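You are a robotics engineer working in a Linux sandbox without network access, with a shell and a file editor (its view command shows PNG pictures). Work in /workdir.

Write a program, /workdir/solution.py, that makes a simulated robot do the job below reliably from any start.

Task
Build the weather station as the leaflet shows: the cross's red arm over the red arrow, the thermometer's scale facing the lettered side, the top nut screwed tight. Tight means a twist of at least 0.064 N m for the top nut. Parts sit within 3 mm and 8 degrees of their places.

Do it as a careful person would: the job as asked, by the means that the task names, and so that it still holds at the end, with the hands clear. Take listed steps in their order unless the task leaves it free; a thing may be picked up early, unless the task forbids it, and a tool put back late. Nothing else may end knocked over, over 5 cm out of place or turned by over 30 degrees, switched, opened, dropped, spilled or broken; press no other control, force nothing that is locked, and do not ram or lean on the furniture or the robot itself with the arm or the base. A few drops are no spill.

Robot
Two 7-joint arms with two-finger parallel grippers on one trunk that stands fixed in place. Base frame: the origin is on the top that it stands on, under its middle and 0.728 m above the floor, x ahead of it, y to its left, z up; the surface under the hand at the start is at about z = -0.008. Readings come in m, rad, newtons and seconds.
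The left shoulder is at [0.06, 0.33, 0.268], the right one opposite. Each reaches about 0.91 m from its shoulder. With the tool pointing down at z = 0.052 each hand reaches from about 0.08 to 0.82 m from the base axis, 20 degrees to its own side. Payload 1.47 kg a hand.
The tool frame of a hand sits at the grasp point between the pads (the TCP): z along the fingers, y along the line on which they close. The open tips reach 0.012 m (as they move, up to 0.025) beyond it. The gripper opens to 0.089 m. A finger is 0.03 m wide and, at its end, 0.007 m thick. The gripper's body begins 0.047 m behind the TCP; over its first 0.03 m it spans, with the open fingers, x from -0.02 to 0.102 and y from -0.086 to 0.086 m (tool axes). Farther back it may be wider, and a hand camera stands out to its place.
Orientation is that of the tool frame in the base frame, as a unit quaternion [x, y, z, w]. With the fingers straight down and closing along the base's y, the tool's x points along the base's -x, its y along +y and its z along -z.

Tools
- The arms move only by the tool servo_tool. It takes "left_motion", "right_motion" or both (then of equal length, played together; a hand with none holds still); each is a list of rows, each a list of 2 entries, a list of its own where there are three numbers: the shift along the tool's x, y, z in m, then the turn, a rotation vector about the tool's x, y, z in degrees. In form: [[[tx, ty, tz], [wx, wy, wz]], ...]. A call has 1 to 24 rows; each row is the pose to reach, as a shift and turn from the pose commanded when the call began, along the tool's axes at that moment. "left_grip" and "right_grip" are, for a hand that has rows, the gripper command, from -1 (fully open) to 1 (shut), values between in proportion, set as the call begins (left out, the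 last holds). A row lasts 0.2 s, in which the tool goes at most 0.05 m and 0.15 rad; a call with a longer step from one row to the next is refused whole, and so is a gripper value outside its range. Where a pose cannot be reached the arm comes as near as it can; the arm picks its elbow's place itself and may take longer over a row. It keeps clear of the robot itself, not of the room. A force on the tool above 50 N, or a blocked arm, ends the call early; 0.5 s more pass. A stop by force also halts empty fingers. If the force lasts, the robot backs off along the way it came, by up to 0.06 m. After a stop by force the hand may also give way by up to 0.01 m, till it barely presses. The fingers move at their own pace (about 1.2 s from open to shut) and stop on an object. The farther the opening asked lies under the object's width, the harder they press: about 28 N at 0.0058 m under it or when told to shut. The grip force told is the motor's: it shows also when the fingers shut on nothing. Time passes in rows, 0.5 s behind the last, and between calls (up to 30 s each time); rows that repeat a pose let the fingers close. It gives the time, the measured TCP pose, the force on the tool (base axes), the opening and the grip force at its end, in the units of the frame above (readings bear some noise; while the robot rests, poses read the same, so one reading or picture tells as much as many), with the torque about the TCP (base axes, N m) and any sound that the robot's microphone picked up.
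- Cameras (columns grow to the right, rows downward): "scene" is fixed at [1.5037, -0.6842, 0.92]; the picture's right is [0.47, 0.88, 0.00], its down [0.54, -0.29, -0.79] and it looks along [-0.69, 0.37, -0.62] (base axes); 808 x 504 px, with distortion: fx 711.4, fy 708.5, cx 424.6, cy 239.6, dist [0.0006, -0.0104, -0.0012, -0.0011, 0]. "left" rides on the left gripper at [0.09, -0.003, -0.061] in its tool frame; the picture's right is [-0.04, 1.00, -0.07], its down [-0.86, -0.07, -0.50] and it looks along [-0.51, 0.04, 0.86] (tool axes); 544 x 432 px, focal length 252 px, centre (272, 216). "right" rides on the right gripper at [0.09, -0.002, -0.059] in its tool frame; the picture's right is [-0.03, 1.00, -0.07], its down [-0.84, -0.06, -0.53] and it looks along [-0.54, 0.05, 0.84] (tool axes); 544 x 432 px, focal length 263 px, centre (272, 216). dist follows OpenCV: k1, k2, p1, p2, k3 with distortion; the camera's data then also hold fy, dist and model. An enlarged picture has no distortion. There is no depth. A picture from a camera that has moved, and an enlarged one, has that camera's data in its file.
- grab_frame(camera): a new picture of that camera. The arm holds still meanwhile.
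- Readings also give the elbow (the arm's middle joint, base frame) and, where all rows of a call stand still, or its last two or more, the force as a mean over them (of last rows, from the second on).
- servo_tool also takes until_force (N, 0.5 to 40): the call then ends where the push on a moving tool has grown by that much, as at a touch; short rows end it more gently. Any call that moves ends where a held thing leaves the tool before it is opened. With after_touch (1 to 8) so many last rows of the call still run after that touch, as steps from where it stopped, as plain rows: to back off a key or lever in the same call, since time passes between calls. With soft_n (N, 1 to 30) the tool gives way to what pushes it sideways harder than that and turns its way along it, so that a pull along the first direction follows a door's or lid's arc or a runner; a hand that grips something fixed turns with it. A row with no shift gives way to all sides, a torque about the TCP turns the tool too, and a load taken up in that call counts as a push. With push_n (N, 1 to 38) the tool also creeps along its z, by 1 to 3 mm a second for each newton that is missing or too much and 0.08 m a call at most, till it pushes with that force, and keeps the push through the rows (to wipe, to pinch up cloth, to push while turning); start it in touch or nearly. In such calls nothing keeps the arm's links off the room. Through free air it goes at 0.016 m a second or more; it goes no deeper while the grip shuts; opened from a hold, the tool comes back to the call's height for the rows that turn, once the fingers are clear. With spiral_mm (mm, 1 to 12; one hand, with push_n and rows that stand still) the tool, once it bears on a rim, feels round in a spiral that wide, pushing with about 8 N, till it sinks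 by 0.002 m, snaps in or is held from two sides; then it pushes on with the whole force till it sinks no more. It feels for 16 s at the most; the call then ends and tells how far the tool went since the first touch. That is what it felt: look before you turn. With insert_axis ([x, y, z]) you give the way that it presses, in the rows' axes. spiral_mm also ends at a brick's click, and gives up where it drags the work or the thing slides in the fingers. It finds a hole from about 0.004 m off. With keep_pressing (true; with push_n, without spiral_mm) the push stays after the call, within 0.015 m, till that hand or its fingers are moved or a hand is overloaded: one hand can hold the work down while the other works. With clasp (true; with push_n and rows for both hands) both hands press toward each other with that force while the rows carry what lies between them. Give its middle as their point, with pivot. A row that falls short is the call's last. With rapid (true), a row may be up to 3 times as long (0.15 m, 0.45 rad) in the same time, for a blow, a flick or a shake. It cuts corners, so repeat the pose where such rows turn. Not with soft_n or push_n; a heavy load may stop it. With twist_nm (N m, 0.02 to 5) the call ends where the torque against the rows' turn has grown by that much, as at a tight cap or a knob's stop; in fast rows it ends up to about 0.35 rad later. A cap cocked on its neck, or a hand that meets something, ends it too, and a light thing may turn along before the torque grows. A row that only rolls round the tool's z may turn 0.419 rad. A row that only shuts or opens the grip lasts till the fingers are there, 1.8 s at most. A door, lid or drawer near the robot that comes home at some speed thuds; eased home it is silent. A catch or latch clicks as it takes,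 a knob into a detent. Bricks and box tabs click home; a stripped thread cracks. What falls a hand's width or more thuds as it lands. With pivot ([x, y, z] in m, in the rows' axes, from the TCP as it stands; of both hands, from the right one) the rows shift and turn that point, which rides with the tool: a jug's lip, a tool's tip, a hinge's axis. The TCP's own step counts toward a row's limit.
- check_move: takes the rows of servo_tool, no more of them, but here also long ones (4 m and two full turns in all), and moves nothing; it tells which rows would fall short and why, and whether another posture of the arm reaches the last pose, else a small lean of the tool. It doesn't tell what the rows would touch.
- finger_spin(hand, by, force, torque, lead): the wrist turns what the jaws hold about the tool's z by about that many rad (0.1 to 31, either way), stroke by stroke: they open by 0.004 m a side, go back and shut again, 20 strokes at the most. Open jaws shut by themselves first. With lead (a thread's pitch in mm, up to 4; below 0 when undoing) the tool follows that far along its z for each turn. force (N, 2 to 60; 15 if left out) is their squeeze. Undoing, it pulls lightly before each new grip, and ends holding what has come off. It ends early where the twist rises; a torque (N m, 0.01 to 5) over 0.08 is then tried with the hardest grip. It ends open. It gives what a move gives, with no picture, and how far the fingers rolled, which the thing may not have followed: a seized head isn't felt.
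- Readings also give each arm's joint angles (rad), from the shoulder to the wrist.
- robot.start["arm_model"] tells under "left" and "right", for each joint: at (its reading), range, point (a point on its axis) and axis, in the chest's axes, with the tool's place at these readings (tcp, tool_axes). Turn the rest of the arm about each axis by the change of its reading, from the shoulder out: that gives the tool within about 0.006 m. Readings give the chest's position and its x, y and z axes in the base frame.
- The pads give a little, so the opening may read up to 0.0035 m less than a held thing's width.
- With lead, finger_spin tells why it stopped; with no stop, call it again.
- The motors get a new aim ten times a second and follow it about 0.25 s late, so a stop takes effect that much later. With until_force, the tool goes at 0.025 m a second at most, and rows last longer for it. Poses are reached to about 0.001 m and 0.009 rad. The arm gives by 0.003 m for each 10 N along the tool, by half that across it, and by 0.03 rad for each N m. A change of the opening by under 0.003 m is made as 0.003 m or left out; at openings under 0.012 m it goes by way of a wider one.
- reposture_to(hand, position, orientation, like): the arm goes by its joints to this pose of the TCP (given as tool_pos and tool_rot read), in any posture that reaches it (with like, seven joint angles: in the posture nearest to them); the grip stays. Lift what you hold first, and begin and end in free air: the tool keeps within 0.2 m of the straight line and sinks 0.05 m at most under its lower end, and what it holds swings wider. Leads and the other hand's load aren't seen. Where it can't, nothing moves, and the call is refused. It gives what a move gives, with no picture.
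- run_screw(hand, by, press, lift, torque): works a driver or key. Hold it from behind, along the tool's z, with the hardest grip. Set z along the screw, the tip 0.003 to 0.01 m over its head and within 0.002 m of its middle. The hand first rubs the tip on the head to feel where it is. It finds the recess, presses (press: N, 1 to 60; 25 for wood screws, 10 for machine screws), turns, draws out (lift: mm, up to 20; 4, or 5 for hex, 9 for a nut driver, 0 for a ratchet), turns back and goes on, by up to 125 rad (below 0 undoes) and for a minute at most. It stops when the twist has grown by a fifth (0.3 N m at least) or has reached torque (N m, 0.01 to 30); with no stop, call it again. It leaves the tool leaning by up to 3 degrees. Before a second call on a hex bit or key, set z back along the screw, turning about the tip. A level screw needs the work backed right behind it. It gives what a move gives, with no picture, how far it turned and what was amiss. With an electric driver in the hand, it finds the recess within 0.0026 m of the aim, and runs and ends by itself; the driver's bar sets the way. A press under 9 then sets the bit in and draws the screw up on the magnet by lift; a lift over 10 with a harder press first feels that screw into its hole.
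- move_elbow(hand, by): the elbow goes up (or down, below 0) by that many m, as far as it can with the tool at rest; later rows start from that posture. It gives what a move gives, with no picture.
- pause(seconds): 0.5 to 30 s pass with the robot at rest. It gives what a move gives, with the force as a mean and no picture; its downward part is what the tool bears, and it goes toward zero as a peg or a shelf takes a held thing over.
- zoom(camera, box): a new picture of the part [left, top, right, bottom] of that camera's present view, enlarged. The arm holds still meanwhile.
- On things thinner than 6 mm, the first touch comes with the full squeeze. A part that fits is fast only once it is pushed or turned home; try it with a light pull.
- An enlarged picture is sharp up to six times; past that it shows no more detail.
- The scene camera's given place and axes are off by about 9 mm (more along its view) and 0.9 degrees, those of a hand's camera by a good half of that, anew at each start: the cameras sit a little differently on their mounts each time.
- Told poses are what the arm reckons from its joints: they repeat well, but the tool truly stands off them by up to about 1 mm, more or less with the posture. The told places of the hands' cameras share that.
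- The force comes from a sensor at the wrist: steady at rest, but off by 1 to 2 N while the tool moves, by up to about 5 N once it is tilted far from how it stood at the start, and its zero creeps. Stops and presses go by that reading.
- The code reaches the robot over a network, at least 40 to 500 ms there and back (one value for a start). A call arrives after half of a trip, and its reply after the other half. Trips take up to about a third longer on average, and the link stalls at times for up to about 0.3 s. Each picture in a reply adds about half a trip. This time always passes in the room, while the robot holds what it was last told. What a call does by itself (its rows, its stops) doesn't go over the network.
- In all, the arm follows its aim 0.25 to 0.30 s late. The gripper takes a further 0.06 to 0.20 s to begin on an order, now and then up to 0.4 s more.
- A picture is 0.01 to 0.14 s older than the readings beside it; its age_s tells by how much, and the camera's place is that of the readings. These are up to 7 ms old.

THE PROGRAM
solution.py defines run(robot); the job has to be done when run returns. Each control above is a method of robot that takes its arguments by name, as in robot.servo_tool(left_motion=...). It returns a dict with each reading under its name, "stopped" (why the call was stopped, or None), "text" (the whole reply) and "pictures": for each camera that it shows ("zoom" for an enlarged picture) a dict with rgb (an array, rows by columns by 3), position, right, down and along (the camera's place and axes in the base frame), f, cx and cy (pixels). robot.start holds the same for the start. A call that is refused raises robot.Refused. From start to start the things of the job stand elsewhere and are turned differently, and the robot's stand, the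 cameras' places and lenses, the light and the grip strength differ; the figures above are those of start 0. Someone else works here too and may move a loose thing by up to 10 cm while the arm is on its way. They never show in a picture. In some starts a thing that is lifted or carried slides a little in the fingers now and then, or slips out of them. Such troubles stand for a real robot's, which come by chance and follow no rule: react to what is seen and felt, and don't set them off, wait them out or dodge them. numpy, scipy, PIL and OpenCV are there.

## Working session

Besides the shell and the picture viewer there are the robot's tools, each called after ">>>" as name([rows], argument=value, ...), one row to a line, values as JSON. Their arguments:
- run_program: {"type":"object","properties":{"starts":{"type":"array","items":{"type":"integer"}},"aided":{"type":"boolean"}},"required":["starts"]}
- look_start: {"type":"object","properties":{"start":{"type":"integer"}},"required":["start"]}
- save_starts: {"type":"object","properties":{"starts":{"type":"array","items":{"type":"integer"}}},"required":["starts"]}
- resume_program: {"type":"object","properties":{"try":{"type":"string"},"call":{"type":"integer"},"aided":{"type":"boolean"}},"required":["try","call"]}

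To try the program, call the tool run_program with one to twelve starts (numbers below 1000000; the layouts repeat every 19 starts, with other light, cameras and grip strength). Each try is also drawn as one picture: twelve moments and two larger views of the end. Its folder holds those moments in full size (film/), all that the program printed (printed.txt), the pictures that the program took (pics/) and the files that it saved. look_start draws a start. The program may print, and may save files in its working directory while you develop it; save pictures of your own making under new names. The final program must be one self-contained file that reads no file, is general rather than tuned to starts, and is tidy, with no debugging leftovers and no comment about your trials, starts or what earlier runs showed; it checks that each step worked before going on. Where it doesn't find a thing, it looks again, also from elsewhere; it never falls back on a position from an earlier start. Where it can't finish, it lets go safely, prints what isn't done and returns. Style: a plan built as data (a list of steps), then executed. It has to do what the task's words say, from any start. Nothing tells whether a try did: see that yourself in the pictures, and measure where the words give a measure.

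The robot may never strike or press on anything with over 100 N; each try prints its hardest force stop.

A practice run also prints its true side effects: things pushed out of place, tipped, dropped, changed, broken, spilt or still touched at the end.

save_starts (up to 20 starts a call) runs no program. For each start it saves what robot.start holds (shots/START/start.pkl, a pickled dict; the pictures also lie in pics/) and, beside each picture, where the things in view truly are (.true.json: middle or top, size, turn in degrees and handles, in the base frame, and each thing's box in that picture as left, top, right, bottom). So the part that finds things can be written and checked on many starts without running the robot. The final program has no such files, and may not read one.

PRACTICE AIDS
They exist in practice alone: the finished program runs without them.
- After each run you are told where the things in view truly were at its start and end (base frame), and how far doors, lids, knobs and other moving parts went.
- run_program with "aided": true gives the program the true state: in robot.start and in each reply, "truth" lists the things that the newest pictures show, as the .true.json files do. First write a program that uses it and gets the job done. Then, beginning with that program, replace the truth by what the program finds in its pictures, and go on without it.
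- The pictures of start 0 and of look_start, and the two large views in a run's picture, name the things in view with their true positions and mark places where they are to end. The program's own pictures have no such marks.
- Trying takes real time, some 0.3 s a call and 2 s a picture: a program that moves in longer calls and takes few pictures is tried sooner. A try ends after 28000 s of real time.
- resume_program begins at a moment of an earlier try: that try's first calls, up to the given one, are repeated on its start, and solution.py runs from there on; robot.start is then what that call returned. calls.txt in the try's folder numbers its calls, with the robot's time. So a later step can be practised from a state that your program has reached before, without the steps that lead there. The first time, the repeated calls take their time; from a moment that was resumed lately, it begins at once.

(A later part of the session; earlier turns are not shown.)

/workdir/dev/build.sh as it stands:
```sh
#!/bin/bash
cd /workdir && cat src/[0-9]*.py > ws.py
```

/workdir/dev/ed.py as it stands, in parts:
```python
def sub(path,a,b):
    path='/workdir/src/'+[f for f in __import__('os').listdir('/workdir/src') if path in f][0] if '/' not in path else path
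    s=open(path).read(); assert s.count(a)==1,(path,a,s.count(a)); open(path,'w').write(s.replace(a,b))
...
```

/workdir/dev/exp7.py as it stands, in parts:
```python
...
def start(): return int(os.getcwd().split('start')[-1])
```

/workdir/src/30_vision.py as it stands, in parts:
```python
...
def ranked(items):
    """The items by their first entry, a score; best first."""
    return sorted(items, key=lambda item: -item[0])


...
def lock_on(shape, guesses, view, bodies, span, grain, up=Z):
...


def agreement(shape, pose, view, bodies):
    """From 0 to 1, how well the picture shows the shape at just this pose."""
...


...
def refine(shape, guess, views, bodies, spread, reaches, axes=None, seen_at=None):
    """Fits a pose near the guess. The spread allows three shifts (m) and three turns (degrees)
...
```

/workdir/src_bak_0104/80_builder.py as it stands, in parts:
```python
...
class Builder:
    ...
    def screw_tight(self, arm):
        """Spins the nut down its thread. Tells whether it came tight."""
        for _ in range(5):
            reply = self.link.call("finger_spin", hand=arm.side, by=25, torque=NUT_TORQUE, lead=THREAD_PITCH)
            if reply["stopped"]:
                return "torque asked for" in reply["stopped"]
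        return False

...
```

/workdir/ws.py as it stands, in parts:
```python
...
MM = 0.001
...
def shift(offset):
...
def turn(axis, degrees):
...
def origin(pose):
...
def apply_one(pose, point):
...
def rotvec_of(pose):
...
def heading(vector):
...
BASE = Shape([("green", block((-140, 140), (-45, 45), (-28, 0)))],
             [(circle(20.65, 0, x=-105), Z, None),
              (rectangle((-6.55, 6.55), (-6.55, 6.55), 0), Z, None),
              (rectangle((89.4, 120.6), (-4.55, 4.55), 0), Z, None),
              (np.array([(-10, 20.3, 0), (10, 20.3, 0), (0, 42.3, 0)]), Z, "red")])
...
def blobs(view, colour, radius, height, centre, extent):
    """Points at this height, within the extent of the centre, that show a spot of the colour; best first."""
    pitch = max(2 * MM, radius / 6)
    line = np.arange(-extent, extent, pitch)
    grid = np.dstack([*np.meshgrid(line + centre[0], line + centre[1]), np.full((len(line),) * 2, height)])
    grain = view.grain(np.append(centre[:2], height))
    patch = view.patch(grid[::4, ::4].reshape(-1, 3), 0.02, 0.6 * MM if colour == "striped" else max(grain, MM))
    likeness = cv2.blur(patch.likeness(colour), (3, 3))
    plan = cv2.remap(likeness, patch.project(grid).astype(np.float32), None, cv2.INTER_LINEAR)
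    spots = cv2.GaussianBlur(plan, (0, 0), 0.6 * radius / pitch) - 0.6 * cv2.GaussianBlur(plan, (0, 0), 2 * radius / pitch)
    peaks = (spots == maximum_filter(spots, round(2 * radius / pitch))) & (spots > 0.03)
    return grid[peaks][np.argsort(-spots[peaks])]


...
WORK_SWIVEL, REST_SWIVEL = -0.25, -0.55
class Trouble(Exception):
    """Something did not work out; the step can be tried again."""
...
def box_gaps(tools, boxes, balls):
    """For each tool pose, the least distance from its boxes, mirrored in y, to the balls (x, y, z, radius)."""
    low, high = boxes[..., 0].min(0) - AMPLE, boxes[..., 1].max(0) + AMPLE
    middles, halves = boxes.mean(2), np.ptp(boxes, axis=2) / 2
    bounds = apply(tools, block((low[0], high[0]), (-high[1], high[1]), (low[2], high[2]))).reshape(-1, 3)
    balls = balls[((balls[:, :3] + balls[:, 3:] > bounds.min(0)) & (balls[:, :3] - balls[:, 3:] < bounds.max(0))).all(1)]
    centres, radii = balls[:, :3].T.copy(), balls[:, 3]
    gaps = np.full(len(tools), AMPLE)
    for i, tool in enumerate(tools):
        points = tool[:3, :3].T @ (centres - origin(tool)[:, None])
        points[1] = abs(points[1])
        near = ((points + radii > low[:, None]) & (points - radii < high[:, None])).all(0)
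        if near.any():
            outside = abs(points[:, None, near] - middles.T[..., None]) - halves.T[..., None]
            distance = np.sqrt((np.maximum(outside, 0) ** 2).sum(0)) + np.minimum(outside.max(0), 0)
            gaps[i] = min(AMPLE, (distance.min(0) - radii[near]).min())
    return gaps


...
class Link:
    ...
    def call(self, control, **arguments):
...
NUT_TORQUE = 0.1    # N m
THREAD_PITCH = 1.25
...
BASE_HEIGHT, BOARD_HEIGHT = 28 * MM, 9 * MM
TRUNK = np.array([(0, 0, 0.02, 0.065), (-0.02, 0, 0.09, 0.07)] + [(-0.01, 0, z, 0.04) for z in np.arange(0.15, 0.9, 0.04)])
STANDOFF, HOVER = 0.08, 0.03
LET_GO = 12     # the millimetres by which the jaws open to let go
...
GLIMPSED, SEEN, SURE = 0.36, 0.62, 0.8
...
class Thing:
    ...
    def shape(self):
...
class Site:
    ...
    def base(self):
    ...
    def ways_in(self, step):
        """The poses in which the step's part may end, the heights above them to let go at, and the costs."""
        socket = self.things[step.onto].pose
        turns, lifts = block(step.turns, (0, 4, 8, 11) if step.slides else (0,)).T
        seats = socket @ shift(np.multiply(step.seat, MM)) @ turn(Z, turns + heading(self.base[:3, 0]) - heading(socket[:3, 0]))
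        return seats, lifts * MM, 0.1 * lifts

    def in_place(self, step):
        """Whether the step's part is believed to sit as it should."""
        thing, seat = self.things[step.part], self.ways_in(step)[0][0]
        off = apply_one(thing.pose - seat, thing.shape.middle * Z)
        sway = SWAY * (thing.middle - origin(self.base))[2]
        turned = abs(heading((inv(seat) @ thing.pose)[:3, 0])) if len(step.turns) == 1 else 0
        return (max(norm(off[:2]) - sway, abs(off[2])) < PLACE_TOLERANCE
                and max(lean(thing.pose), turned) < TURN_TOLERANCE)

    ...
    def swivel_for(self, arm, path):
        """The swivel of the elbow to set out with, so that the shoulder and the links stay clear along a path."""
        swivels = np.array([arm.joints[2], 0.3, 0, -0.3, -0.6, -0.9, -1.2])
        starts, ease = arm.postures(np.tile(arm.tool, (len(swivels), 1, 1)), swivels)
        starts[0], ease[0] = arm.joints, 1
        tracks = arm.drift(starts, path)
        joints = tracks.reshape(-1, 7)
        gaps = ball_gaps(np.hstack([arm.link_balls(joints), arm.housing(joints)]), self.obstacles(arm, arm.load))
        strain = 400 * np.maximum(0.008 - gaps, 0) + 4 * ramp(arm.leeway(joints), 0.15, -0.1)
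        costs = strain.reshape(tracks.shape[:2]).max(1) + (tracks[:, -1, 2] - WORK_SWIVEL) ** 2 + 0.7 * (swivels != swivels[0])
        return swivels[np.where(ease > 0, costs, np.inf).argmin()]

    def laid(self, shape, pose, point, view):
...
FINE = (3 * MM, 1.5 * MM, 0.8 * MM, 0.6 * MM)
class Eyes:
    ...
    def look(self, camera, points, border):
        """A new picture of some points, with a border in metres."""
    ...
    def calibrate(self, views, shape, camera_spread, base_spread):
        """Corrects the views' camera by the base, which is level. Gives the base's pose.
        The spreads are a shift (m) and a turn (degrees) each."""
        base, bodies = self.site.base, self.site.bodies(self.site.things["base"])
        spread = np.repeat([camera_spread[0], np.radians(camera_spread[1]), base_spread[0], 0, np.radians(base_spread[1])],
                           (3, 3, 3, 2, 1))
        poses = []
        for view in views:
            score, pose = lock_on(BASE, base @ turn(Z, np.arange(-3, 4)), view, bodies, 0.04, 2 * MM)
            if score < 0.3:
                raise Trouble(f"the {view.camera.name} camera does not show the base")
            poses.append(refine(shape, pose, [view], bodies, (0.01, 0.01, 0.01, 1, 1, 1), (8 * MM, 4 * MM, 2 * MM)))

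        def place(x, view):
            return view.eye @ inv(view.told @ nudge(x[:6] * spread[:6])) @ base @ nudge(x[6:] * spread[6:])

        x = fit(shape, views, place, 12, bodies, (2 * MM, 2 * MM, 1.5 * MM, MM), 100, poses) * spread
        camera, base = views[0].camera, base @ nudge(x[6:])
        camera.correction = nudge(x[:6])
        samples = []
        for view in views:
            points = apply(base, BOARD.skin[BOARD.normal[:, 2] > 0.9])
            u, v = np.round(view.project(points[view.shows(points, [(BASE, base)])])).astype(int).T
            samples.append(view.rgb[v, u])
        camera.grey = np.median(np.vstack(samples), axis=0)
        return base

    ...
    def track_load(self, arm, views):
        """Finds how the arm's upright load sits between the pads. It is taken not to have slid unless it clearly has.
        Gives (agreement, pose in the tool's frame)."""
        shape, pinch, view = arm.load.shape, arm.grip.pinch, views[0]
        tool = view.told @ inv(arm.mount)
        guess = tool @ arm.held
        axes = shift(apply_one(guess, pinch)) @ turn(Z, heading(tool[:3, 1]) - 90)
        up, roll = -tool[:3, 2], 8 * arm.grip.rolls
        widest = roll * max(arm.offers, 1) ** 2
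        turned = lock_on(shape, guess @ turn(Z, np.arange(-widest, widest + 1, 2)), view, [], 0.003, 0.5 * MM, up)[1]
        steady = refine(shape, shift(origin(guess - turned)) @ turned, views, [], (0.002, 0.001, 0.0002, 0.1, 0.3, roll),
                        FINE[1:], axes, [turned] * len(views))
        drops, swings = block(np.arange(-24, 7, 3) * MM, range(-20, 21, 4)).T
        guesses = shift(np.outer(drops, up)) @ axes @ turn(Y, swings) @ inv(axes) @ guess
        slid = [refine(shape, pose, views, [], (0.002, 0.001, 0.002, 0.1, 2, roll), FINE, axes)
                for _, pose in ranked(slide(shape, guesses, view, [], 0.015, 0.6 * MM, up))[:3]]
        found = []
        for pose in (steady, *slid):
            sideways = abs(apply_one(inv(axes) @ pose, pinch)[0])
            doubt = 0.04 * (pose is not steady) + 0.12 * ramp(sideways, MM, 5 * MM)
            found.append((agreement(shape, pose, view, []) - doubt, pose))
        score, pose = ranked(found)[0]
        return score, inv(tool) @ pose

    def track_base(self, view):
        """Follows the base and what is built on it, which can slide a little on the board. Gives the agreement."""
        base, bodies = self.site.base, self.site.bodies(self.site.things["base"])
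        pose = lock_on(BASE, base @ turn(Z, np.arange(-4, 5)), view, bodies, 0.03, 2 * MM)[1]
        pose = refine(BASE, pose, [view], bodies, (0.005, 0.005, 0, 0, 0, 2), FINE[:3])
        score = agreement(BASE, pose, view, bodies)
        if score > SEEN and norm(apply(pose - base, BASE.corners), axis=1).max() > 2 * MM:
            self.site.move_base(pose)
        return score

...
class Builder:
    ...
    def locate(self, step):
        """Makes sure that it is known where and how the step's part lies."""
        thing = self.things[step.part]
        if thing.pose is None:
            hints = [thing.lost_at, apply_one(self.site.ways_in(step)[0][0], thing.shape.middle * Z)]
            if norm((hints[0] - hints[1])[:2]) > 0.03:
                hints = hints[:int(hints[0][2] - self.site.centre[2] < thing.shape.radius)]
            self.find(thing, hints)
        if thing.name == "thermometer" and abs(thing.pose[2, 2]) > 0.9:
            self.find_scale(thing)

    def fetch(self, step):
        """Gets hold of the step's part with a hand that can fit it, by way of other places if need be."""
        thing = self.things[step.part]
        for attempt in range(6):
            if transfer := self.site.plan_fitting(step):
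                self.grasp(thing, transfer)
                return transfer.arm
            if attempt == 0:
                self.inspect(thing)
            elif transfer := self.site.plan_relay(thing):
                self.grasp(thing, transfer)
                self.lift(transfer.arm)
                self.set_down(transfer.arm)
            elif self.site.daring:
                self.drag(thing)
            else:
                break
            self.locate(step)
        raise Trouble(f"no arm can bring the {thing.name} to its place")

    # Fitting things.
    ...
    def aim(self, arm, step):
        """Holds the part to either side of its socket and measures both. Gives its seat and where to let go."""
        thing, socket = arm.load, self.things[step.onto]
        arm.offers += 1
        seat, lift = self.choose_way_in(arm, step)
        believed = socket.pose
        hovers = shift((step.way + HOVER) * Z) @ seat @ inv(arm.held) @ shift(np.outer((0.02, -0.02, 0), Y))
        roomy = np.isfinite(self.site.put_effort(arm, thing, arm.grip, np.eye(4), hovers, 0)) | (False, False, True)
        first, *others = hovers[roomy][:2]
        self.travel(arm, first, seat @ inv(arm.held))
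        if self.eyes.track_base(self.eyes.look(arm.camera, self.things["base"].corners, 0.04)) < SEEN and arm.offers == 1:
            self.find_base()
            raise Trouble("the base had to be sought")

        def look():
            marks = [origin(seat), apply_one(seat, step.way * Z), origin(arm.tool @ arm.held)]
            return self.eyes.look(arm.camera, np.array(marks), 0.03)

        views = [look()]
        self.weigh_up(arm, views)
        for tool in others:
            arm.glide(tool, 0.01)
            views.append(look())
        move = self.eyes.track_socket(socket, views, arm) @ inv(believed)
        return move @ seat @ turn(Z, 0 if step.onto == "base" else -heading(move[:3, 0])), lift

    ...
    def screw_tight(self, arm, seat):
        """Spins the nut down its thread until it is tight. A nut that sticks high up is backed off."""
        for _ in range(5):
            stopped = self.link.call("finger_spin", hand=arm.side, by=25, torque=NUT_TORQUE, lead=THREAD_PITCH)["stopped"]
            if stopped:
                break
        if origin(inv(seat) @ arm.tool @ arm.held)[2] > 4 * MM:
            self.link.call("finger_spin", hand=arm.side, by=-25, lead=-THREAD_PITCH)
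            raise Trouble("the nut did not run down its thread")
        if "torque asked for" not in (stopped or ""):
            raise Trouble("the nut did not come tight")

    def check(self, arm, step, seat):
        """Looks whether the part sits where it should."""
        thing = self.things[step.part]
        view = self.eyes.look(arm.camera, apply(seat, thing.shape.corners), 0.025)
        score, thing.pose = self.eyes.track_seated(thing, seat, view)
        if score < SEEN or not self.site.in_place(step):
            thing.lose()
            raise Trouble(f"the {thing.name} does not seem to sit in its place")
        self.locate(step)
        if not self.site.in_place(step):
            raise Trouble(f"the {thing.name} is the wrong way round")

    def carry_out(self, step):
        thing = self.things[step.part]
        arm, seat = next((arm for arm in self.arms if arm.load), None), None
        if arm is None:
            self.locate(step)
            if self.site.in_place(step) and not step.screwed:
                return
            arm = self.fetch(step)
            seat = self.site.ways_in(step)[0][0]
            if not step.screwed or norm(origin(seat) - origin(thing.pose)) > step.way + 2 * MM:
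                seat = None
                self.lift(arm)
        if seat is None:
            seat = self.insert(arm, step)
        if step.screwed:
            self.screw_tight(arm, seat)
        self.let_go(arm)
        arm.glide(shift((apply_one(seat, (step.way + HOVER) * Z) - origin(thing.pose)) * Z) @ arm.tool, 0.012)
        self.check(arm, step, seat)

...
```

```bash
cd /workdir && cat dev/ed.py && cat > /tmp/e.py <<'E'
from ed import *
sub('70','''        pose = lock_on(BASE, base @ turn(Z, np.arange(-4, 5)), view, bodies, 0.03, 2 * MM)[1]
        pose = refine(BASE, pose, [view], bodies, (0.005, 0.005, 0, 0, 0, 2), FINE[:3])
        score = agreement(BASE, pose, view, bodies)
''','''        locked = lock_on(BASE, base @ turn(Z, np.arange(-4, 5)), view, bodies, 0.03, 2 * MM)[1]
        found = [(agreement(BASE, base, view, bodies) + 0.04, base)]
        for guess, doubt in ((base, 0), (locked, 0.02)):
            pose = refine(BASE, guess, [view], bodies, (0.005, 0.005, 0, 0, 0, 2), FINE[:3])
            found.append((agreement(BASE, pose, view, bodies) - doubt, pose))
        score, pose = ranked(found)[0]
''')
sub('60','''    def in_place(self, step):
        """Whether the step's part is believed to sit as it should."""
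        thing, seat = self.things[step.part], self.ways_in(step)[0][0]
''','''    def seat(self, step):
        return self.ways_in(step)[0][0]

    def in_place(self, step, seat):
        """Whether the step's part is believed to sit in the seat as it should."""
        thing = self.things[step.part]
''')
sub('80','apply_one(self.site.ways_in(step)[0][0], thing.shape.middle * Z)','apply_one(self.site.seat(step), thing.shape.middle * Z)')
sub('80','''        if score < SEEN or not self.site.in_place(step):''','''        if score < SEEN or not self.site.in_place(step, seat):''')
sub('80','''        self.locate(step)
        if not self.site.in_place(step):
            raise Trouble(f"the {thing.name} is the wrong way round")''','''        self.locate(step)
        if thing.pose[:3, 0] @ seat[:3, 0] < 0:
            raise Trouble(f"the {thing.name} is the wrong way round")''')
sub('80','''            if self.site.in_place(step) and not step.screwed:''','''            if self.site.in_place(step, self.site.seat(step)) and not step.screwed:''')
sub('80','''            seat = self.site.ways_in(step)[0][0]''','''            seat = self.site.seat(step)''')
E
dev/py /tmp/e.py && bash dev/build.sh; awk 'length>120{print FILENAME": "FNR": "length}' src/*.py; sed -n 1,119p src/30_vision.py
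```

```text
def sub(path,a,b):
    path='/workdir/src/'+[f for f in __import__('os').listdir('/workdir/src') if path in f][0] if '/' not in path else path
    s=open(path).read(); assert s.count(a)==1,(path,a,s.count(a)); open(path,'w').write(s.replace(a,b))
def between(path,a,b,new):
    path='/workdir/src/'+[f for f in __import__('os').listdir('/workdir/src') if path in f][0]
    s=open(path).read(); assert s.count(a)==1,(a,s.count(a)); i=s.index(a); j=s.index(b,i+1) if b else len(s); open(path,'w').write(s[:i]+new+s[j:])
src/30_vision.py: 290: 123
src/40_arm.py: 61: 121
src/60_site.py: 6: 123
src/60_site.py: 252: 128
src/60_site.py: 377: 127
src/70_eyes.py: 56: 123
src/70_eyes.py: 148: 121
src/80_builder.py: 326: 122
src/80_builder.py: 372: 122
# ---------------------------------------------------------------------------
# Seeing: colours propose a place, a shape's outline locks on, its edges are fitted.
# A "body" is a (shape, pose) pair.
# ---------------------------------------------------------------------------

# Hue range in degrees and least saturation, with the work board taken as neutral grey.
HUES = {"red": (-18, 24, 0.45), "orange": (3, 39, 0.55), "amber": (16, 49, 0.5), "yellow": (27, 60, 0.52),
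        "green": (75, 160, 0.2), "blue": (195, 245, 0.3)}
MATT_SHARE = 0.6    # so much of a surface shows its colour at least; the rest may shine
DIRECTIONS = 8


def ramp(values, low, high):
    return np.clip((values - low) / (high - low), 0, 1)


def ranked(items):
    """The items by their first entry, a score; best first."""
    return sorted(items, key=lambda item: -item[0])


@dataclass
class Camera:
    name: str
    picture: dict
    correction: np.ndarray = field(default_factory=lambda: np.eye(4))
    grey: np.ndarray = None


@dataclass
class View:
    """A picture without distortion. `told` is the camera's pose as the robot gives it."""
    rgb: np.ndarray
    camera: Camera
    told: np.ndarray
    focal: np.ndarray
    centre: np.ndarray
    limbs: list = field(default_factory=list)

    @classmethod
    def of(cls, picture, camera, limbs=()):
        told = shift(picture["position"])
        left, _, right = np.linalg.svd(np.column_stack([picture[axis] for axis in ("right", "down", "along")]))
        told[:3, :3] = left @ right
        return cls(picture["rgb"], camera, told, np.full(2, float(picture["f"])),
                   np.array([picture["cx"], picture["cy"]]) - 0.5, list(limbs))

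    @property
    def eye(self):
        return self.told @ self.camera.correction

    @property
    def size(self):
        return np.array(self.rgb.shape[1::-1])

    def project(self, points):
        seen = (points - origin(self.eye)) @ self.eye[:3, :3]
        return self.centre + self.focal * seen[..., :2] / np.maximum(seen[..., 2:], 1e-3)

    def lands(self, pixels, height, up=Z):
        """Where the rays through pixels meet the plane at this height."""
        eye = self.eye
        rays = (pixels - self.centre) / self.focal @ eye[:3, :2].T + eye[:3, 2]
        return origin(eye) + rays * (height - origin(eye) @ up) / (rays @ up)[..., None]

    def grain(self, point):
        """The metres that one pixel covers at a point."""
        return max((point - origin(self.eye)) @ self.eye[:3, 2], 0.02) / self.focal[0]

    def holds(self, pixels, border=1):
        return ((pixels >= border) & (pixels <= self.size - 1 - border)).all(-1)

    def shows(self, points, bodies, border=1):
        seen = self.holds(self.project(points), border)
        for shape, pose in bodies:
            seen[seen] = ~shape.hides(pose, origin(self.eye), points[seen])
        for shape, pose in self.limbs:
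            seen[seen] = ~shape.hides(pose, origin(self.eye), points[seen], 0.7 * MM)
        return seen

    def patch(self, points, border, grain):
        """The part round some points, no finer than the grain, with a border in metres."""
        pixels, own = self.project(points), self.grain(points.mean(0))
        low = np.clip(np.floor(pixels.min(0) - border / own), 0, self.size - 16).astype(int)
        high = np.clip(np.ceil(pixels.max(0) + border / own), low + 16, self.size).astype(int)
        size = np.maximum(np.round((high - low) * min(own / grain, 1)), 4).astype(int)
        rgb = cv2.resize(self.rgb[low[1]:high[1], low[0]:high[0]].astype(np.float32), tuple(size),
                         interpolation=cv2.INTER_AREA)
        scale = size / (high - low)
        return replace(self, rgb=rgb, focal=self.focal * scale, centre=(self.centre - low + 0.5) * scale - 0.5)

    @cached_property
    def tone(self):
        return np.log(self.rgb.astype(np.float32) + 25)

    @cached_property
    def hsv(self):
        grey = self.camera.grey if self.camera.grey is not None else np.full(3, 100)
        return cv2.cvtColor((self.rgb / grey).astype(np.float32), cv2.COLOR_RGB2HSV)

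    def likeness(self, colour):
        """For each pixel, from 0 to 1, how well it has the named colour."""
        if colour == "striped":
            tone = cv2.GaussianBlur(self.tone[..., 0], (0, 0), 0.7)
            return ramp(cv2.morphologyEx(tone, cv2.MORPH_BLACKHAT, np.ones((5, 5))), 0.04, 0.12)
        hue, saturation, value = np.moveaxis(self.hsv, -1, 0)
        if colour == "black":
            return ramp(value, 0.72, 0.5) * ramp(saturation * value, 0.25, 0.15)
        if colour == "white":
            return ramp(value, 0.8, 1.2) * ramp(saturation, 0.35, 0.2)
        if colour == "cream":
            return ramp(value, 0.6, 0.9) * ramp(saturation, 0.6, 0.45)
        low, high, vivid = HUES[colour]
        off = abs(wrap(hue - (low + high) / 2)) - (high - low) / 2
        return ramp(off, 4, -3) * ramp(saturation, vivid - 0.1, vivid + 0.08) * ramp(value, 0.15, 0.3)

    @cached_property
    def contours(self):
        """For each direction a map of the edges across it, then for each a map of the dark lines."""
```

```bash
cd /workdir && cat > /tmp/e.py <<'E'
from ed import *
sub('80','if thing.pose[:3, 0] @ seat[:3, 0] < 0:','if norm(rotvec_of(inv(seat) @ thing.pose)) > np.pi / 2:')
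sub('30','''    spots = cv2.GaussianBlur(plan, (0, 0), 0.6 * radius / pitch) - 0.6 * cv2.GaussianBlur(plan, (0, 0), 2 * radius / pitch)
''','''    inside, around = (cv2.GaussianBlur(plan, (0, 0), size * radius / pitch) for size in (0.6, 2))
    spots = inside - 0.6 * around
''')
sub('40','''    balls = balls[((balls[:, :3] + balls[:, 3:] > bounds.min(0)) & (balls[:, :3] - balls[:, 3:] < bounds.max(0))).all(1)]
''','''    balls = balls[(abs(np.clip(balls[:, :3], bounds.min(0), bounds.max(0)) - balls[:, :3]) <= balls[:, 3:]).all(1)]
''')
sub('60','''TRUNK = np.array([(0, 0, 0.02, 0.065), (-0.02, 0, 0.09, 0.07)] + [(-0.01, 0, z, 0.04) for z in np.arange(0.15, 0.9, 0.04)])
''','''TRUNK = np.array([(0, 0, 0.02, 0.065), (-0.02, 0, 0.09, 0.07),
                  *[(-0.01, 0, z, 0.04) for z in np.arange(0.15, 0.9, 0.04)]])
''')
sub('60','''        seats = socket @ shift(np.multiply(step.seat, MM)) @ turn(Z, turns + heading(self.base[:3, 0]) - heading(socket[:3, 0]))
        return seats, lifts * MM, 0.1 * lifts
''','''        turns = turns + heading(self.base[:3, 0]) - heading(socket[:3, 0])
        return socket @ shift(np.multiply(step.seat, MM)) @ turn(Z, turns), lifts * MM, 0.1 * lifts
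''')
sub('60','''        costs = strain.reshape(tracks.shape[:2]).max(1) + (tracks[:, -1, 2] - WORK_SWIVEL) ** 2 + 0.7 * (swivels != swivels[0])
''','''        costs = strain.reshape(tracks.shape[:2]).max(1) + (tracks[:, -1, 2] - WORK_SWIVEL) ** 2
        costs += 0.7 * (swivels != swivels[0])
''')
sub('70','''        spread = np.repeat([camera_spread[0], np.radians(camera_spread[1]), base_spread[0], 0, np.radians(base_spread[1])],
                           (3, 3, 3, 2, 1))
''','''        spread = np.repeat([camera_spread[0], np.radians(camera_spread[1]),
                            base_spread[0], 0, np.radians(base_spread[1])], (3, 3, 3, 2, 1))
''')
sub('70','''        steady = refine(shape, shift(origin(guess - turned)) @ turned, views, [], (0.002, 0.001, 0.0002, 0.1, 0.3, roll),
                        FINE[1:], axes, [turned] * len(views))
''','''        steady = refine(shape, shift(origin(guess - turned)) @ turned, views, [],
                        (0.002, 0.001, 0.0002, 0.1, 0.3, roll), FINE[1:], axes, [turned] * len(views))
''')
sub('80','''        if self.eyes.track_base(self.eyes.look(arm.camera, self.things["base"].corners, 0.04)) < SEEN and arm.offers == 1:
''','''        score = self.eyes.track_base(self.eyes.look(arm.camera, self.things["base"].corners, 0.04))
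        if score < SEEN and arm.offers == 1:
''')
sub('80','''            stopped = self.link.call("finger_spin", hand=arm.side, by=25, torque=NUT_TORQUE, lead=THREAD_PITCH)["stopped"]
            if stopped:
''','''            reply = self.link.call("finger_spin", hand=arm.side, by=25, torque=NUT_TORQUE, lead=THREAD_PITCH)
            if reply["stopped"]:
''')
sub('80','not in (stopped or "")','not in (reply["stopped"] or "")')
E
dev/py /tmp/e.py && bash dev/build.sh; awk 'length>120{print FILENAME": "FNR": "length}' src/*.py
python - <<'E'
import ast,re,collections
s=open('/workdir/ws.py').read(); t=ast.parse(s)
words=collections.Counter(n.id if isinstance(n,ast.Name) else n.attr for n in ast.walk(t) if isinstance(n,(ast.Name,ast.Attribute)) and isinstance(n.ctx,ast.Load))
for n in ast.walk(t):
    if isinstance(n,(ast.FunctionDef,ast.ClassDef)) and not words[n.name] and not n.name.startswith('__'): print('unused def',n.name)
    if isinstance(n,ast.Name) and isinstance(n.ctx,ast.Store) and not words[n.id] and n.id!='_': print('unused name',n.id,n.lineno)
    if isinstance(n,ast.Attribute) and isinstance(n.ctx,ast.Store) and not words[n.attr]: print('unused attr',n.attr)
    if isinstance(n,ast.alias) and not words[n.asname or n.name]: print('unused import',n.name)
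    if isinstance(n,ast.FunctionDef):
        ld={m.id for m in ast.walk(n) if isinstance(m,ast.Name) and isinstance(m.ctx,ast.Load)}
        st={m.id for m in ast.walk(n) if isinstance(m,ast.Name) and isinstance(m.ctx,ast.Store)}|{a.arg for a in n.args.args}
        if st-ld-{'_','self'}: print('unused local',n.name,st-ld-{'_','self'})
print(len(re.findall(r'\n\n\n\n',s)), len(re.findall(r'[ \t]+\n',s)), [s[:m.start()].count('\n') for m in re.finditer(r'\n\n\n    ',s)])
E
```

```text
unused def run
0 0 []
```

```bash
cd /workdir && cp solution.py dev/wrapper_last.py && cat solution.py && cp -r src src_bak_0107 && cp ws.py solution.py && python -c "import solution"
```

```text
import sys; sys.path.insert(0,'/workdir/dev')
import rec
def run(robot): rec.run(robot)
```

>>> run_program(starts=[411,412,413,414,415,416,417,418,419,420])

```text
start 411: the program ran to its end; ended at 897 s after 367 calls; force stops 0; side effects: none; picture: runs/033_start411/film.png
truly, at the start (base frame, m): mast middle [0.451, -0.605, 0.079], turned -88.0 degrees; direction cross middle [0.42, -0.7, 0.008], turned 102.0 degrees; spacer middle [0.619, -0.476, 0.008], turned 13.0 degrees; wind vane middle [0.705, -0.723, 0.013], turned 73.0 degrees; spacer middle [0.408, -0.142, 0.008], turned 109.0 degrees; wind cup rotor middle [0.602, -0.057, 0.014], turned -168.0 degrees; rain tube middle [0.471, 0.047, 0.028], turned -3.0 degrees; rain funnel middle [0.678, -0.182, 0.015], turned -126.0 degrees; thermometer middle [0.436, -0.21, 0.049], turned -88.0 degrees; top nut middle [0.498, -0.118, 0.008], turned -83.0 degrees; leaflet middle [0.24, -0.31, 0.123], turned 85.0 degrees; weather station base middle [0.533, -0.402, 0.014], turned 92.0 degrees; orange t-shirt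 middle [0.298, 0.181, 0.002], its own corners (two of the hem, then the upper outer ends) [[0.267, 0.29, 0.004], [0.342, 0.291, -0.002], [0.364, 0.213, 0.0], [0.234, 0.208, 0.002]], the middle of its top edge [0.29, 0.292, 0.0], 28% lying open; grey work board middle [0.553, -0.401, 0.005], turned 92.0 degrees
truly, at the end (base frame, m): mast middle [0.533, -0.402, 0.085], turned 0.0 degrees; direction cross middle [0.533, -0.401, 0.078], turned 91.0 degrees; spacer middle [0.533, -0.401, 0.094], turned 16.0 degrees; wind vane middle [0.534, -0.401, 0.115], turned 16.0 degrees; spacer middle [0.533, -0.401, 0.126], turned 79.0 degrees; wind cup rotor middle [0.521, -0.395, 0.148], turned 151.0 degrees; rain tube middle [0.538, -0.507, 0.047], turned -156.0 degrees; rain funnel middle [0.538, -0.507, 0.09], turned -169.0 degrees; thermometer middle [0.529, -0.297, 0.055], turned 92.0 degrees; top nut middle [0.533, -0.402, 0.159], turned -106.0 degrees; leaflet middle [0.24, -0.31, 0.123], turned 85.0 degrees
The mast is in its place.
The cross is in its place.
Trouble: the jaws did not close on the lower spacer
The lower spacer is in its place.
The vane is in its place.
The upper spacer is in its place.
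The rotor is in its place.
The nut is in its place.
The tube is in its place.
The funnel is in its place.
The thermometer is in its place.
The weather station is built.

start 412: the program ran to its end; ended at 840 s after 348 calls; force stops 0; side effects: none; picture: runs/033_start412/film.png
truly, at the start (base frame, m): mast middle [0.432, -0.215, 0.086], turned -87.0 degrees; direction cross middle [0.545, -0.352, 0.015], turned -87.0 degrees; spacer middle [0.661, -0.169, 0.015], turned 125.0 degrees; wind vane middle [0.694, -0.254, 0.02], turned -10.0 degrees; spacer middle [0.375, 0.348, 0.015], turned 120.0 degrees; wind cup rotor middle [0.532, 0.413, 0.016], turned -63.0 degrees; rain tube middle [0.384, 0.289, 0.045], turned -173.0 degrees; rain funnel middle [0.638, 0.213, 0.023], turned 104.0 degrees; thermometer middle [0.411, 0.179, 0.056], turned -87.0 degrees; top nut middle [0.538, 0.224, 0.015], turned -28.0 degrees; leaflet middle [0.202, -0.001, 0.131], turned 104.0 degrees; weather station base middle [0.511, -0.011, 0.021], turned 93.0 degrees; grey work board middle [0.531, -0.01, 0.013], turned 93.0 degrees; orange t-shirt middle [0.267, 0.568, 0.009], its own corners (two of the hem, then the upper outer ends) [[0.234, 0.676, 0.012], [0.309, 0.679, 0.006], [0.332, 0.602, 0.007], [0.202, 0.594, 0.009]], the middle of its top edge [0.257, 0.679, 0.007], 28% lying open
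truly, at the end (base frame, m): mast middle [0.512, -0.011, 0.092], turned -89.0 degrees; direction cross middle [0.512, -0.011, 0.085], turned 91.0 degrees; spacer middle [0.512, -0.011, 0.133], turned 139.0 degrees; wind vane middle [0.512, -0.011, 0.122], turned 16.0 degrees; spacer middle [0.512, -0.011, 0.101], turned 75.0 degrees; wind cup rotor middle [0.504, -0.023, 0.155], turned -121.0 degrees; rain tube middle [0.517, -0.116, 0.055], turned 161.0 degrees; rain funnel middle [0.518, -0.116, 0.098], turned 78.0 degrees; thermometer middle [0.506, 0.094, 0.062], turned 93.0 degrees; top nut middle [0.512, -0.011, 0.166], turned -60.0 degrees; orange t-shirt middle [0.267, 0.568, 0.009], its own corners (two of the hem, then the upper outer ends) [[0.234, 0.676, 0.012], [0.309, 0.679, 0.006], [0.332, 0.602, 0.007], [0.202, 0.594, 0.009]], the middle of its top edge [0.257, 0.679, 0.007], 28% lying open
The mast is in its place.
The cross is in its place.
The lower spacer is in its place.
The vane is in its place.
The upper spacer is in its place.
The rotor is in its place.
The nut is in its place.
The tube is in its place.
The funnel is in its place.
The thermometer is in its place.
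The weather station is built.

start 413: the program ran to its end; ended at 887 s after 337 calls; force stops 0; side effects: none; picture: runs/033_start413/film.png
truly, at the start (base frame, m): mast middle [0.482, -0.519, 0.08], turned -167.0 degrees; direction cross middle [0.512, -0.652, 0.009], turned 90.0 degrees; spacer middle [0.64, -0.408, 0.009], turned -32.0 degrees; wind vane middle [0.753, -0.598, 0.014], turned -118.0 degrees; spacer middle [0.562, 0.013, 0.009], turned 37.0 degrees; wind cup rotor middle [0.402, 0.004, 0.015], turned 89.0 degrees; rain tube middle [0.665, -0.173, 0.039], turned 111.0 degrees; rain funnel middle [0.582, 0.089, 0.017], turned 54.0 degrees; thermometer middle [0.445, -0.126, 0.05], turned -85.0 degrees; top nut middle [0.518, -0.113, 0.009], turned -39.0 degrees; leaflet middle [0.278, -0.393, 0.125], turned 98.0 degrees; weather station base middle [0.553, -0.312, 0.015], turned 95.0 degrees; grey work board middle [0.573, -0.31, 0.007], turned 95.0 degrees; orange t-shirt middle [0.285, 0.257, 0.003], its own corners (two of the hem, then the upper outer ends) [[0.247, 0.364, 0.006], [0.322, 0.37, 0.0], [0.348, 0.293, 0.001], [0.219, 0.28, 0.003]], the middle of its top edge [0.27, 0.367, 0.001], 28% lying open
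truly, at the end (base frame, m): mast middle [0.553, -0.312, 0.086], turned -176.0 degrees; direction cross middle [0.553, -0.312, 0.079], turned 95.0 degrees; spacer middle [0.553, -0.311, 0.127], turned -28.0 degrees; wind vane middle [0.552, -0.312, 0.116], turned -130.0 degrees; spacer middle [0.553, -0.311, 0.095], turned 36.0 degrees; wind cup rotor middle [0.562, -0.301, 0.149], turned 49.0 degrees; rain tube middle [0.563, -0.417, 0.049], turned 56.0 degrees; rain funnel middle [0.564, -0.417, 0.092], turned -2.0 degrees; thermometer middle [0.543, -0.207, 0.056], turned 96.0 degrees; top nut middle [0.553, -0.312, 0.16], turned -71.0 degrees; leaflet middle [0.278, -0.393, 0.125], turned 98.0 degrees
The mast is in its place.
The cross is in its place.
Trouble: the lower spacer was not where it had been
Trouble: the lower spacer has to be taken another way
The lower spacer is in its place.
The vane is in its place.
The upper spacer is in its place.
The rotor is in its place.
The nut is in its place.
The tube is in its place.
The funnel is in its place.
The thermometer is in its place.
The weather station is built.

start 414: the program ran to its end; ended at 909 s after 332 calls; force stops 0; side effects: none; picture: runs/033_start414/film.png
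truly, at the start (base frame, m): mast middle [0.344, -0.166, 0.084], turned 75.0 degrees; direction cross middle [0.321, -0.348, 0.013], turned -88.0 degrees; spacer middle [0.624, -0.101, 0.013], turned 69.0 degrees; wind vane middle [0.538, -0.33, 0.018], turned 16.0 degrees; spacer middle [0.527, 0.282, 0.013], turned 61.0 degrees; wind cup rotor middle [0.633, 0.281, 0.019], turned -24.0 degrees; rain tube middle [0.389, 0.459, 0.033], turned 142.0 degrees; rain funnel middle [0.645, 0.119, 0.02], turned -93.0 degrees; thermometer middle [0.442, 0.216, 0.054], turned -104.0 degrees; top nut middle [0.546, 0.374, 0.013], turned 83.0 degrees; leaflet middle [0.221, 0.136, 0.129], turned 73.0 degrees; orange t-shirt middle [0.421, 0.631, 0.007], its own corners (two of the hem, then the upper outer ends) [[0.421, 0.744, 0.009], [0.494, 0.724, 0.004], [0.493, 0.643, 0.005], [0.367, 0.675, 0.007]], the middle of its top edge [0.444, 0.74, 0.005], 28% lying open; weather station base middle [0.481, 0.005, 0.019], turned 76.0 degrees; grey work board middle [0.5, 0.0, 0.01], turned 76.0 degrees
truly, at the end (base frame, m): mast middle [0.482, 0.006, 0.09], turned -19.0 degrees; direction cross middle [0.481, 0.006, 0.083], turned 72.0 degrees; spacer middle [0.481, 0.006, 0.131], turned 79.0 degrees; wind vane middle [0.481, 0.006, 0.12], turned 56.0 degrees; spacer middle [0.481, 0.006, 0.099], turned 11.0 degrees; wind cup rotor middle [0.488, -0.006, 0.153], turned -62.0 degrees; rain tube middle [0.454, -0.096, 0.052], turned -81.0 degrees; rain funnel middle [0.454, -0.096, 0.095], turned -169.0 degrees; thermometer middle [0.509, 0.107, 0.06], turned 75.0 degrees; top nut middle [0.482, 0.006, 0.164], turned 41.0 degrees
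The mast is in its place.
The cross is in its place.
The lower spacer is in its place.
The vane is in its place.
The upper spacer is in its place.
The rotor is in its place.
The nut is in its place.
The tube is in its place.
The funnel is in its place.
The thermometer is in its place.
The weather station is built.

start 415: the program ran to its end; ended at 1033 s after 363 calls; force stops 0; side effects: none; picture: runs/033_start415/film.png
truly, at the start (base frame, m): mast middle [0.422, -0.208, 0.079], turned -89.0 degrees; direction cross middle [0.449, -0.351, 0.008], turned 47.0 degrees; spacer middle [0.507, -0.192, 0.008], turned -74.0 degrees; wind vane middle [0.662, -0.316, 0.013], turned 71.0 degrees; spacer middle [0.46, 0.221, 0.008], turned 68.0 degrees; wind cup rotor middle [0.609, 0.334, 0.013], turned 109.0 degrees; rain tube middle [0.365, 0.353, 0.037], turned -106.0 degrees; rain funnel middle [0.289, 0.248, 0.006], turned -102.0 degrees; thermometer middle [0.415, 0.187, 0.049], turned -89.0 degrees; top nut middle [0.601, 0.137, 0.008], turned -31.0 degrees; weather station base middle [0.508, -0.006, 0.014], turned 91.0 degrees; grey work board middle [0.528, -0.006, 0.005], turned 91.0 degrees; leaflet middle [0.211, -0.072, 0.123], turned 93.0 degrees
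truly, at the end (base frame, m): mast middle [0.505, -0.006, 0.085], turned -5.0 degrees; direction cross middle [0.505, -0.006, 0.078], turned 85.0 degrees; spacer middle [0.505, -0.006, 0.125], turned -68.0 degrees; wind vane middle [0.505, -0.005, 0.114], turned 98.0 degrees; spacer middle [0.505, -0.006, 0.093], turned 47.0 degrees; wind cup rotor middle [0.511, 0.007, 0.147], turned 65.0 degrees; rain tube middle [0.5, -0.111, 0.047], turned -112.0 degrees; rain funnel middle [0.501, -0.111, 0.09], turned -164.0 degrees; thermometer middle [0.509, 0.099, 0.055], turned 88.0 degrees; top nut middle [0.505, -0.006, 0.159], turned -51.0 degrees; orange t-shirt middle [0.286, 0.582, 0.001], its own corners (two of the hem, then the upper outer ends) [[0.256, 0.691, 0.004], [0.332, 0.691, -0.002], [0.352, 0.613, 0.0], [0.222, 0.61, 0.001]], the middle of its top edge [0.279, 0.693, 0.0], 28% lying open
The mast is in its place.
The cross is in its place.
The lower spacer is in its place.
The vane is in its place.
The upper spacer is in its place.
The rotor is in its place.
The nut is in its place.
The tube is in its place.
The funnel is in its place.
The thermometer is in its place.
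The weather station is built.

start 416: the program ran to its end; ended at 769 s after 331 calls; force stops 0; side effects: none; picture: runs/033_start416/film.png
truly, at the start (base frame, m): mast middle [0.421, -0.513, 0.079], turned 3.0 degrees; direction cross middle [0.444, -0.674, 0.008], turned 149.0 degrees; spacer middle [0.597, -0.313, 0.008], turned 85.0 degrees; wind vane middle [0.636, -0.55, 0.013], turned -31.0 degrees; spacer middle [0.376, -0.19, 0.008], turned 51.0 degrees; wind cup rotor middle [0.631, -0.009, 0.014], turned -24.0 degrees; rain tube middle [0.448, -0.059, 0.037], turned 148.0 degrees; rain funnel middle [0.631, -0.194, 0.015], turned -92.0 degrees; thermometer middle [0.407, -0.118, 0.049], turned -88.0 degrees; top nut middle [0.395, -0.263, 0.008], turned 95.0 degrees; leaflet middle [0.22, -0.255, 0.123], turned 92.0 degrees; weather station base middle [0.504, -0.31, 0.014], turned 92.0 degrees; grey work board middle [0.524, -0.309, 0.005], turned 92.0 degrees
truly, at the end (base frame, m): mast middle [0.504, -0.31, 0.085], turned 1.0 degrees; direction cross middle [0.504, -0.31, 0.078], turned 92.0 degrees; spacer middle [0.504, -0.31, 0.094], turned 87.0 degrees; wind vane middle [0.504, -0.31, 0.114], turned -13.0 degrees; spacer middle [0.503, -0.31, 0.125], turned 38.0 degrees; wind cup rotor middle [0.51, -0.322, 0.147], turned -59.0 degrees; rain tube middle [0.508, -0.415, 0.047], turned 107.0 degrees; rain funnel middle [0.508, -0.416, 0.09], turned -151.0 degrees; thermometer middle [0.5, -0.204, 0.055], turned 92.0 degrees; top nut middle [0.504, -0.31, 0.159], turned -29.0 degrees; leaflet middle [0.22, -0.255, 0.123], turned 92.0 degrees
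Trouble: the mast has moved in the fingers
The mast is in its place.
The cross is in its place.
The lower spacer is in its place.
The vane is in its place.
The upper spacer is in its place.
The rotor is in its place.
Trouble: the nut has moved in the fingers
Trouble: the nut has to be taken anew
The nut is in its place.
The tube is in its place.
The funnel is in its place.
The thermometer is in its place.
The weather station is built.

start 417: the program ran to its end; ended at 856 s after 325 calls; force stops 0; side effects: none; picture: runs/033_start417/film.png
truly, at the start (base frame, m): mast middle [0.426, -0.236, 0.08], turned -172.0 degrees; direction cross middle [0.427, -0.381, 0.009], turned -87.0 degrees; spacer middle [0.687, -0.008, 0.009], turned -69.0 degrees; wind vane middle [0.64, -0.311, 0.014], turned 151.0 degrees; spacer middle [0.471, 0.177, 0.009], turned -161.0 degrees; wind cup rotor middle [0.612, 0.257, 0.015], turned -169.0 degrees; rain tube middle [0.472, 0.318, 0.038], turned -3.0 degrees; rain funnel middle [0.351, 0.332, 0.013], turned -126.0 degrees; thermometer middle [0.426, 0.159, 0.05], turned -90.0 degrees; top nut middle [0.451, 0.417, 0.0], turned 88.0 degrees; leaflet middle [0.221, 0.026, 0.125], turned 94.0 degrees; weather station base middle [0.516, -0.036, 0.015], turned 90.0 degrees; grey work board middle [0.536, -0.036, 0.006], turned 90.0 degrees
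truly, at the end (base frame, m): mast middle [0.516, -0.036, 0.086], turned 179.0 degrees; direction cross middle [0.516, -0.036, 0.079], turned 89.0 degrees; spacer middle [0.516, -0.036, 0.095], turned -68.0 degrees; wind vane middle [0.515, -0.036, 0.116], turned -180.0 degrees; spacer middle [0.516, -0.036, 0.127], turned -176.0 degrees; wind cup rotor middle [0.502, -0.032, 0.149], turned 163.0 degrees; rain tube middle [0.516, -0.141, 0.048], turned 161.0 degrees; rain funnel middle [0.516, -0.141, 0.091], turned 172.0 degrees; thermometer middle [0.516, 0.069, 0.056], turned 90.0 degrees; top nut middle [0.516, -0.036, 0.16], turned 16.0 degrees; orange t-shirt middle [0.304, 0.555, 0.003], its own corners (two of the hem, then the upper outer ends) [[0.276, 0.665, 0.005], [0.352, 0.664, 0.0], [0.37, 0.585, 0.001], [0.241, 0.585, 0.003]], the middle of its top edge [0.3, 0.667, 0.001], 28% lying open
The mast is in its place.
The cross is in its place.
The lower spacer is in its place.
The vane is in its place.
The upper spacer is in its place.
The rotor is in its place.
The nut is in its place.
The tube is in its place.
The funnel is in its place.
The thermometer is in its place.
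The weather station is built.

start 418: the program ran to its end; ended at 1118 s after 460 calls; force stops 0; side effects: none; picture: runs/033_start418/film.png
truly, at the start (base frame, m): mast middle [0.3, -0.055, 0.08], turned -178.0 degrees; direction cross middle [0.16, -0.079, 0.009], turned -135.0 degrees; spacer middle [0.447, -0.205, 0.009], turned 130.0 degrees; wind vane middle [0.27, -0.307, 0.014], turned 173.0 degrees; spacer middle [0.697, -0.17, 0.009], turned -159.0 degrees; wind cup rotor middle [0.897, -0.17, 0.015], turned -44.0 degrees; rain tube middle [0.599, 0.026, 0.038], turned 50.0 degrees; rain funnel middle [0.769, -0.042, 0.016], turned 95.0 degrees; thermometer middle [0.689, 0.009, 0.05], turned -169.0 degrees; top nut middle [0.751, 0.063, 0.009], turned -95.0 degrees; toy crane crank middle [0.443, 0.617, 0.17], turned to -0.0 degrees (shut 0.0, open 720.0); toy crane jib middle [0.457, 0.579, 0.137], turned to 0.0 degrees (shut 0.0, open 90.0); weather station base middle [0.512, -0.111, 0.015], turned 9.0 degrees; grey work board middle [0.515, -0.131, 0.006], turned 9.0 degrees
truly, at the end (base frame, m): mast middle [0.512, -0.111, 0.086], turned -174.0 degrees; direction cross middle [0.512, -0.111, 0.079], turned 8.0 degrees; spacer middle [0.512, -0.111, 0.095], turned 136.0 degrees; wind vane middle [0.511, -0.112, 0.116], turned -158.0 degrees; spacer middle [0.512, -0.111, 0.127], turned -152.0 degrees; wind cup rotor middle [0.514, -0.097, 0.149], turned 81.0 degrees; rain tube middle [0.408, -0.128, 0.048], turned 27.0 degrees; rain funnel middle [0.408, -0.128, 0.091], turned 28.0 degrees; thermometer middle [0.615, -0.094, 0.056], turned 9.0 degrees; top nut middle [0.512, -0.111, 0.16], turned -68.0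 degrees; toy crane crank middle [0.443, 0.617, 0.17], turned to -0.0 degrees (shut 0.0, open 720.0); toy crane jib middle [0.457, 0.579, 0.137], turned to 0.0 degrees (shut 0.0, open 90.0)
truly, parts that move: toy crane crank turns from 0 (shut) to 720 (open) degrees: -0 at the start, -0 to -0 on the way, -0 at the end; toy crane jib turns from 0 (shut) to 90 (open) degrees: 0 at the start, 0 to 0 on the way, 0 at the end
The mast is in its place.
The cross is in its place.
The lower spacer is in its place.
The vane is in its place.
The upper spacer is in its place.
The rotor is in its place.
Trouble: the nut has to be taken another way
The nut is in its place.
Trouble: the left arm did not get through: stopped in row 17 (left hand): the held thing left the tool; the commanded pose is now the measured one
The tube is in its place.
The funnel is in its place.
Trouble: the thermometer has to be taken another way
The thermometer is in its place.
The weather station is built.

start 419: the program ran to its end; ended at 799 s after 328 calls; force stops 0; side effects: none; picture: runs/033_start419/film.png
truly, at the start (base frame, m): mast middle [0.4, -0.563, 0.081], turned -100.0 degrees; direction cross middle [0.376, -0.703, 0.01], turned -112.0 degrees; spacer middle [0.501, -0.54, 0.01], turned 14.0 degrees; wind vane middle [0.63, -0.64, 0.015], turned 67.0 degrees; spacer middle [0.648, -0.301, 0.01], turned 79.0 degrees; wind cup rotor middle [0.674, 0.008, 0.016], turned -10.0 degrees; rain tube middle [0.452, 0.084, 0.031], turned -63.0 degrees; rain funnel middle [0.438, -0.022, 0.018], turned 75.0 degrees; thermometer middle [0.418, -0.169, 0.051], turned -93.0 degrees; top nut middle [0.654, -0.118, 0.01], turned -143.0 degrees; leaflet middle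 [0.229, -0.285, 0.126], turned 85.0 degrees; weather station base middle [0.499, -0.368, 0.016], turned 87.0 degrees; grey work board middle [0.519, -0.369, 0.008], turned 87.0 degrees; orange t-shirt middle [0.314, 0.233, 0.004], its own corners (two of the hem, then the upper outer ends) [[0.292, 0.344, 0.007], [0.367, 0.339, 0.001], [0.382, 0.26, 0.002], [0.253, 0.265, 0.004]], the middle of its top edge [0.315, 0.344, 0.002], 28% lying open
truly, at the end (base frame, m): mast middle [0.499, -0.367, 0.087], turned -96.0 degrees; direction cross middle [0.498, -0.367, 0.08], turned 86.0 degrees; spacer middle [0.498, -0.368, 0.128], turned 37.0 degrees; wind vane middle [0.499, -0.367, 0.117], turned 84.0 degrees; spacer middle [0.499, -0.368, 0.096], turned 70.0 degrees; wind cup rotor middle [0.508, -0.378, 0.15], turned -51.0 degrees; rain tube middle [0.493, -0.472, 0.05], turned -142.0 degrees; rain funnel middle [0.493, -0.471, 0.093], turned 15.0 degrees; thermometer middle [0.504, -0.262, 0.057], turned 87.0 degrees; top nut middle [0.499, -0.367, 0.161], turned -177.0 degrees; leaflet middle [0.229, -0.285, 0.126], turned 85.0 degrees
The mast is in its place.
The cross is in its place.
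The lower spacer is in its place.
The vane is in its place.
The upper spacer is in its place.
The rotor is in its place.
The nut is in its place.
The tube is in its place.
The funnel is in its place.
The thermometer is in its place.
The weather station is built.

start 420: the program ran to its end; ended at 649 s after 291 calls; force stops 0; side effects: none; picture: runs/033_start420/film.png
truly, at the start (base frame, m): mast middle [0.358, -0.298, 0.083], turned 160.0 degrees; direction cross middle [0.289, -0.435, 0.011], turned 100.0 degrees; spacer middle [0.531, -0.262, 0.011], turned -31.0 degrees; wind vane middle [0.488, -0.44, 0.016], turned 58.0 degrees; spacer middle [0.543, 0.249, 0.011], turned 99.0 degrees; wind cup rotor middle [0.721, 0.235, 0.017], turned 117.0 degrees; rain tube middle [0.535, 0.056, 0.041], turned 53.0 degrees; rain funnel middle [0.591, 0.316, 0.01], turned 122.0 degrees; thermometer middle [0.449, 0.087, 0.052], turned -103.0 degrees; top nut middle [0.475, 0.256, 0.011], turned -8.0 degrees; weather station base middle [0.492, -0.124, 0.017], turned 77.0 degrees; grey work board middle [0.511, -0.128, 0.009], turned 77.0 degrees; leaflet middle [0.207, -0.025, 0.127], turned 68.0 degrees
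truly, at the end (base frame, m): mast middle [0.492, -0.124, 0.089], turned -101.0 degrees; direction cross middle [0.289, -0.435, 0.011], turned 100.0 degrees; spacer middle [0.531, -0.262, 0.011], turned -31.0 degrees; wind vane middle [0.488, -0.44, 0.016], turned 58.0 degrees; spacer middle [0.543, 0.249, 0.011], turned 99.0 degrees; wind cup rotor middle [0.721, 0.235, 0.017], turned 117.0 degrees; rain tube middle [0.535, 0.056, 0.041], turned 53.0 degrees; rain funnel middle [0.591, 0.316, 0.01], turned 122.0 degrees; thermometer middle [0.449, 0.087, 0.052], turned -103.0 degrees; top nut middle [0.475, 0.256, 0.011], turned -8.0 degrees; orange t-shirt middle [0.421, 0.501, 0.005], its own corners (two of the hem, then the upper outer ends) [[0.419, 0.614, 0.008], [0.492, 0.595, 0.002], [0.492, 0.515, 0.004], [0.366, 0.544, 0.005]], the middle of its top edge [0.442, 0.61, 0.004], 28% lying open
The mast is in its place.
Trouble: the right hand was held up
Trouble: the right hand was held up
Trouble: the right hand was held up
Trouble: the right hand was held up
Trouble: the right hand was held up
Trouble: the right hand was held up
Trouble: the right hand was held up
Trouble: the right hand was held up
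Trouble: the right hand was held up
Trouble: the right hand was held up
Trouble: the right hand was held up
Trouble: the right hand was held up
Trouble: the right hand was held up
Trouble: the right hand was held up
Trouble: the right hand was held up
Trouble: the right hand was held up
Trouble: the right hand was held up
Trouble: the right hand was held up
Not fitted: cross, lower spacer, vane, upper spacer, rotor, nut, tube, funnel, thermometer.
```

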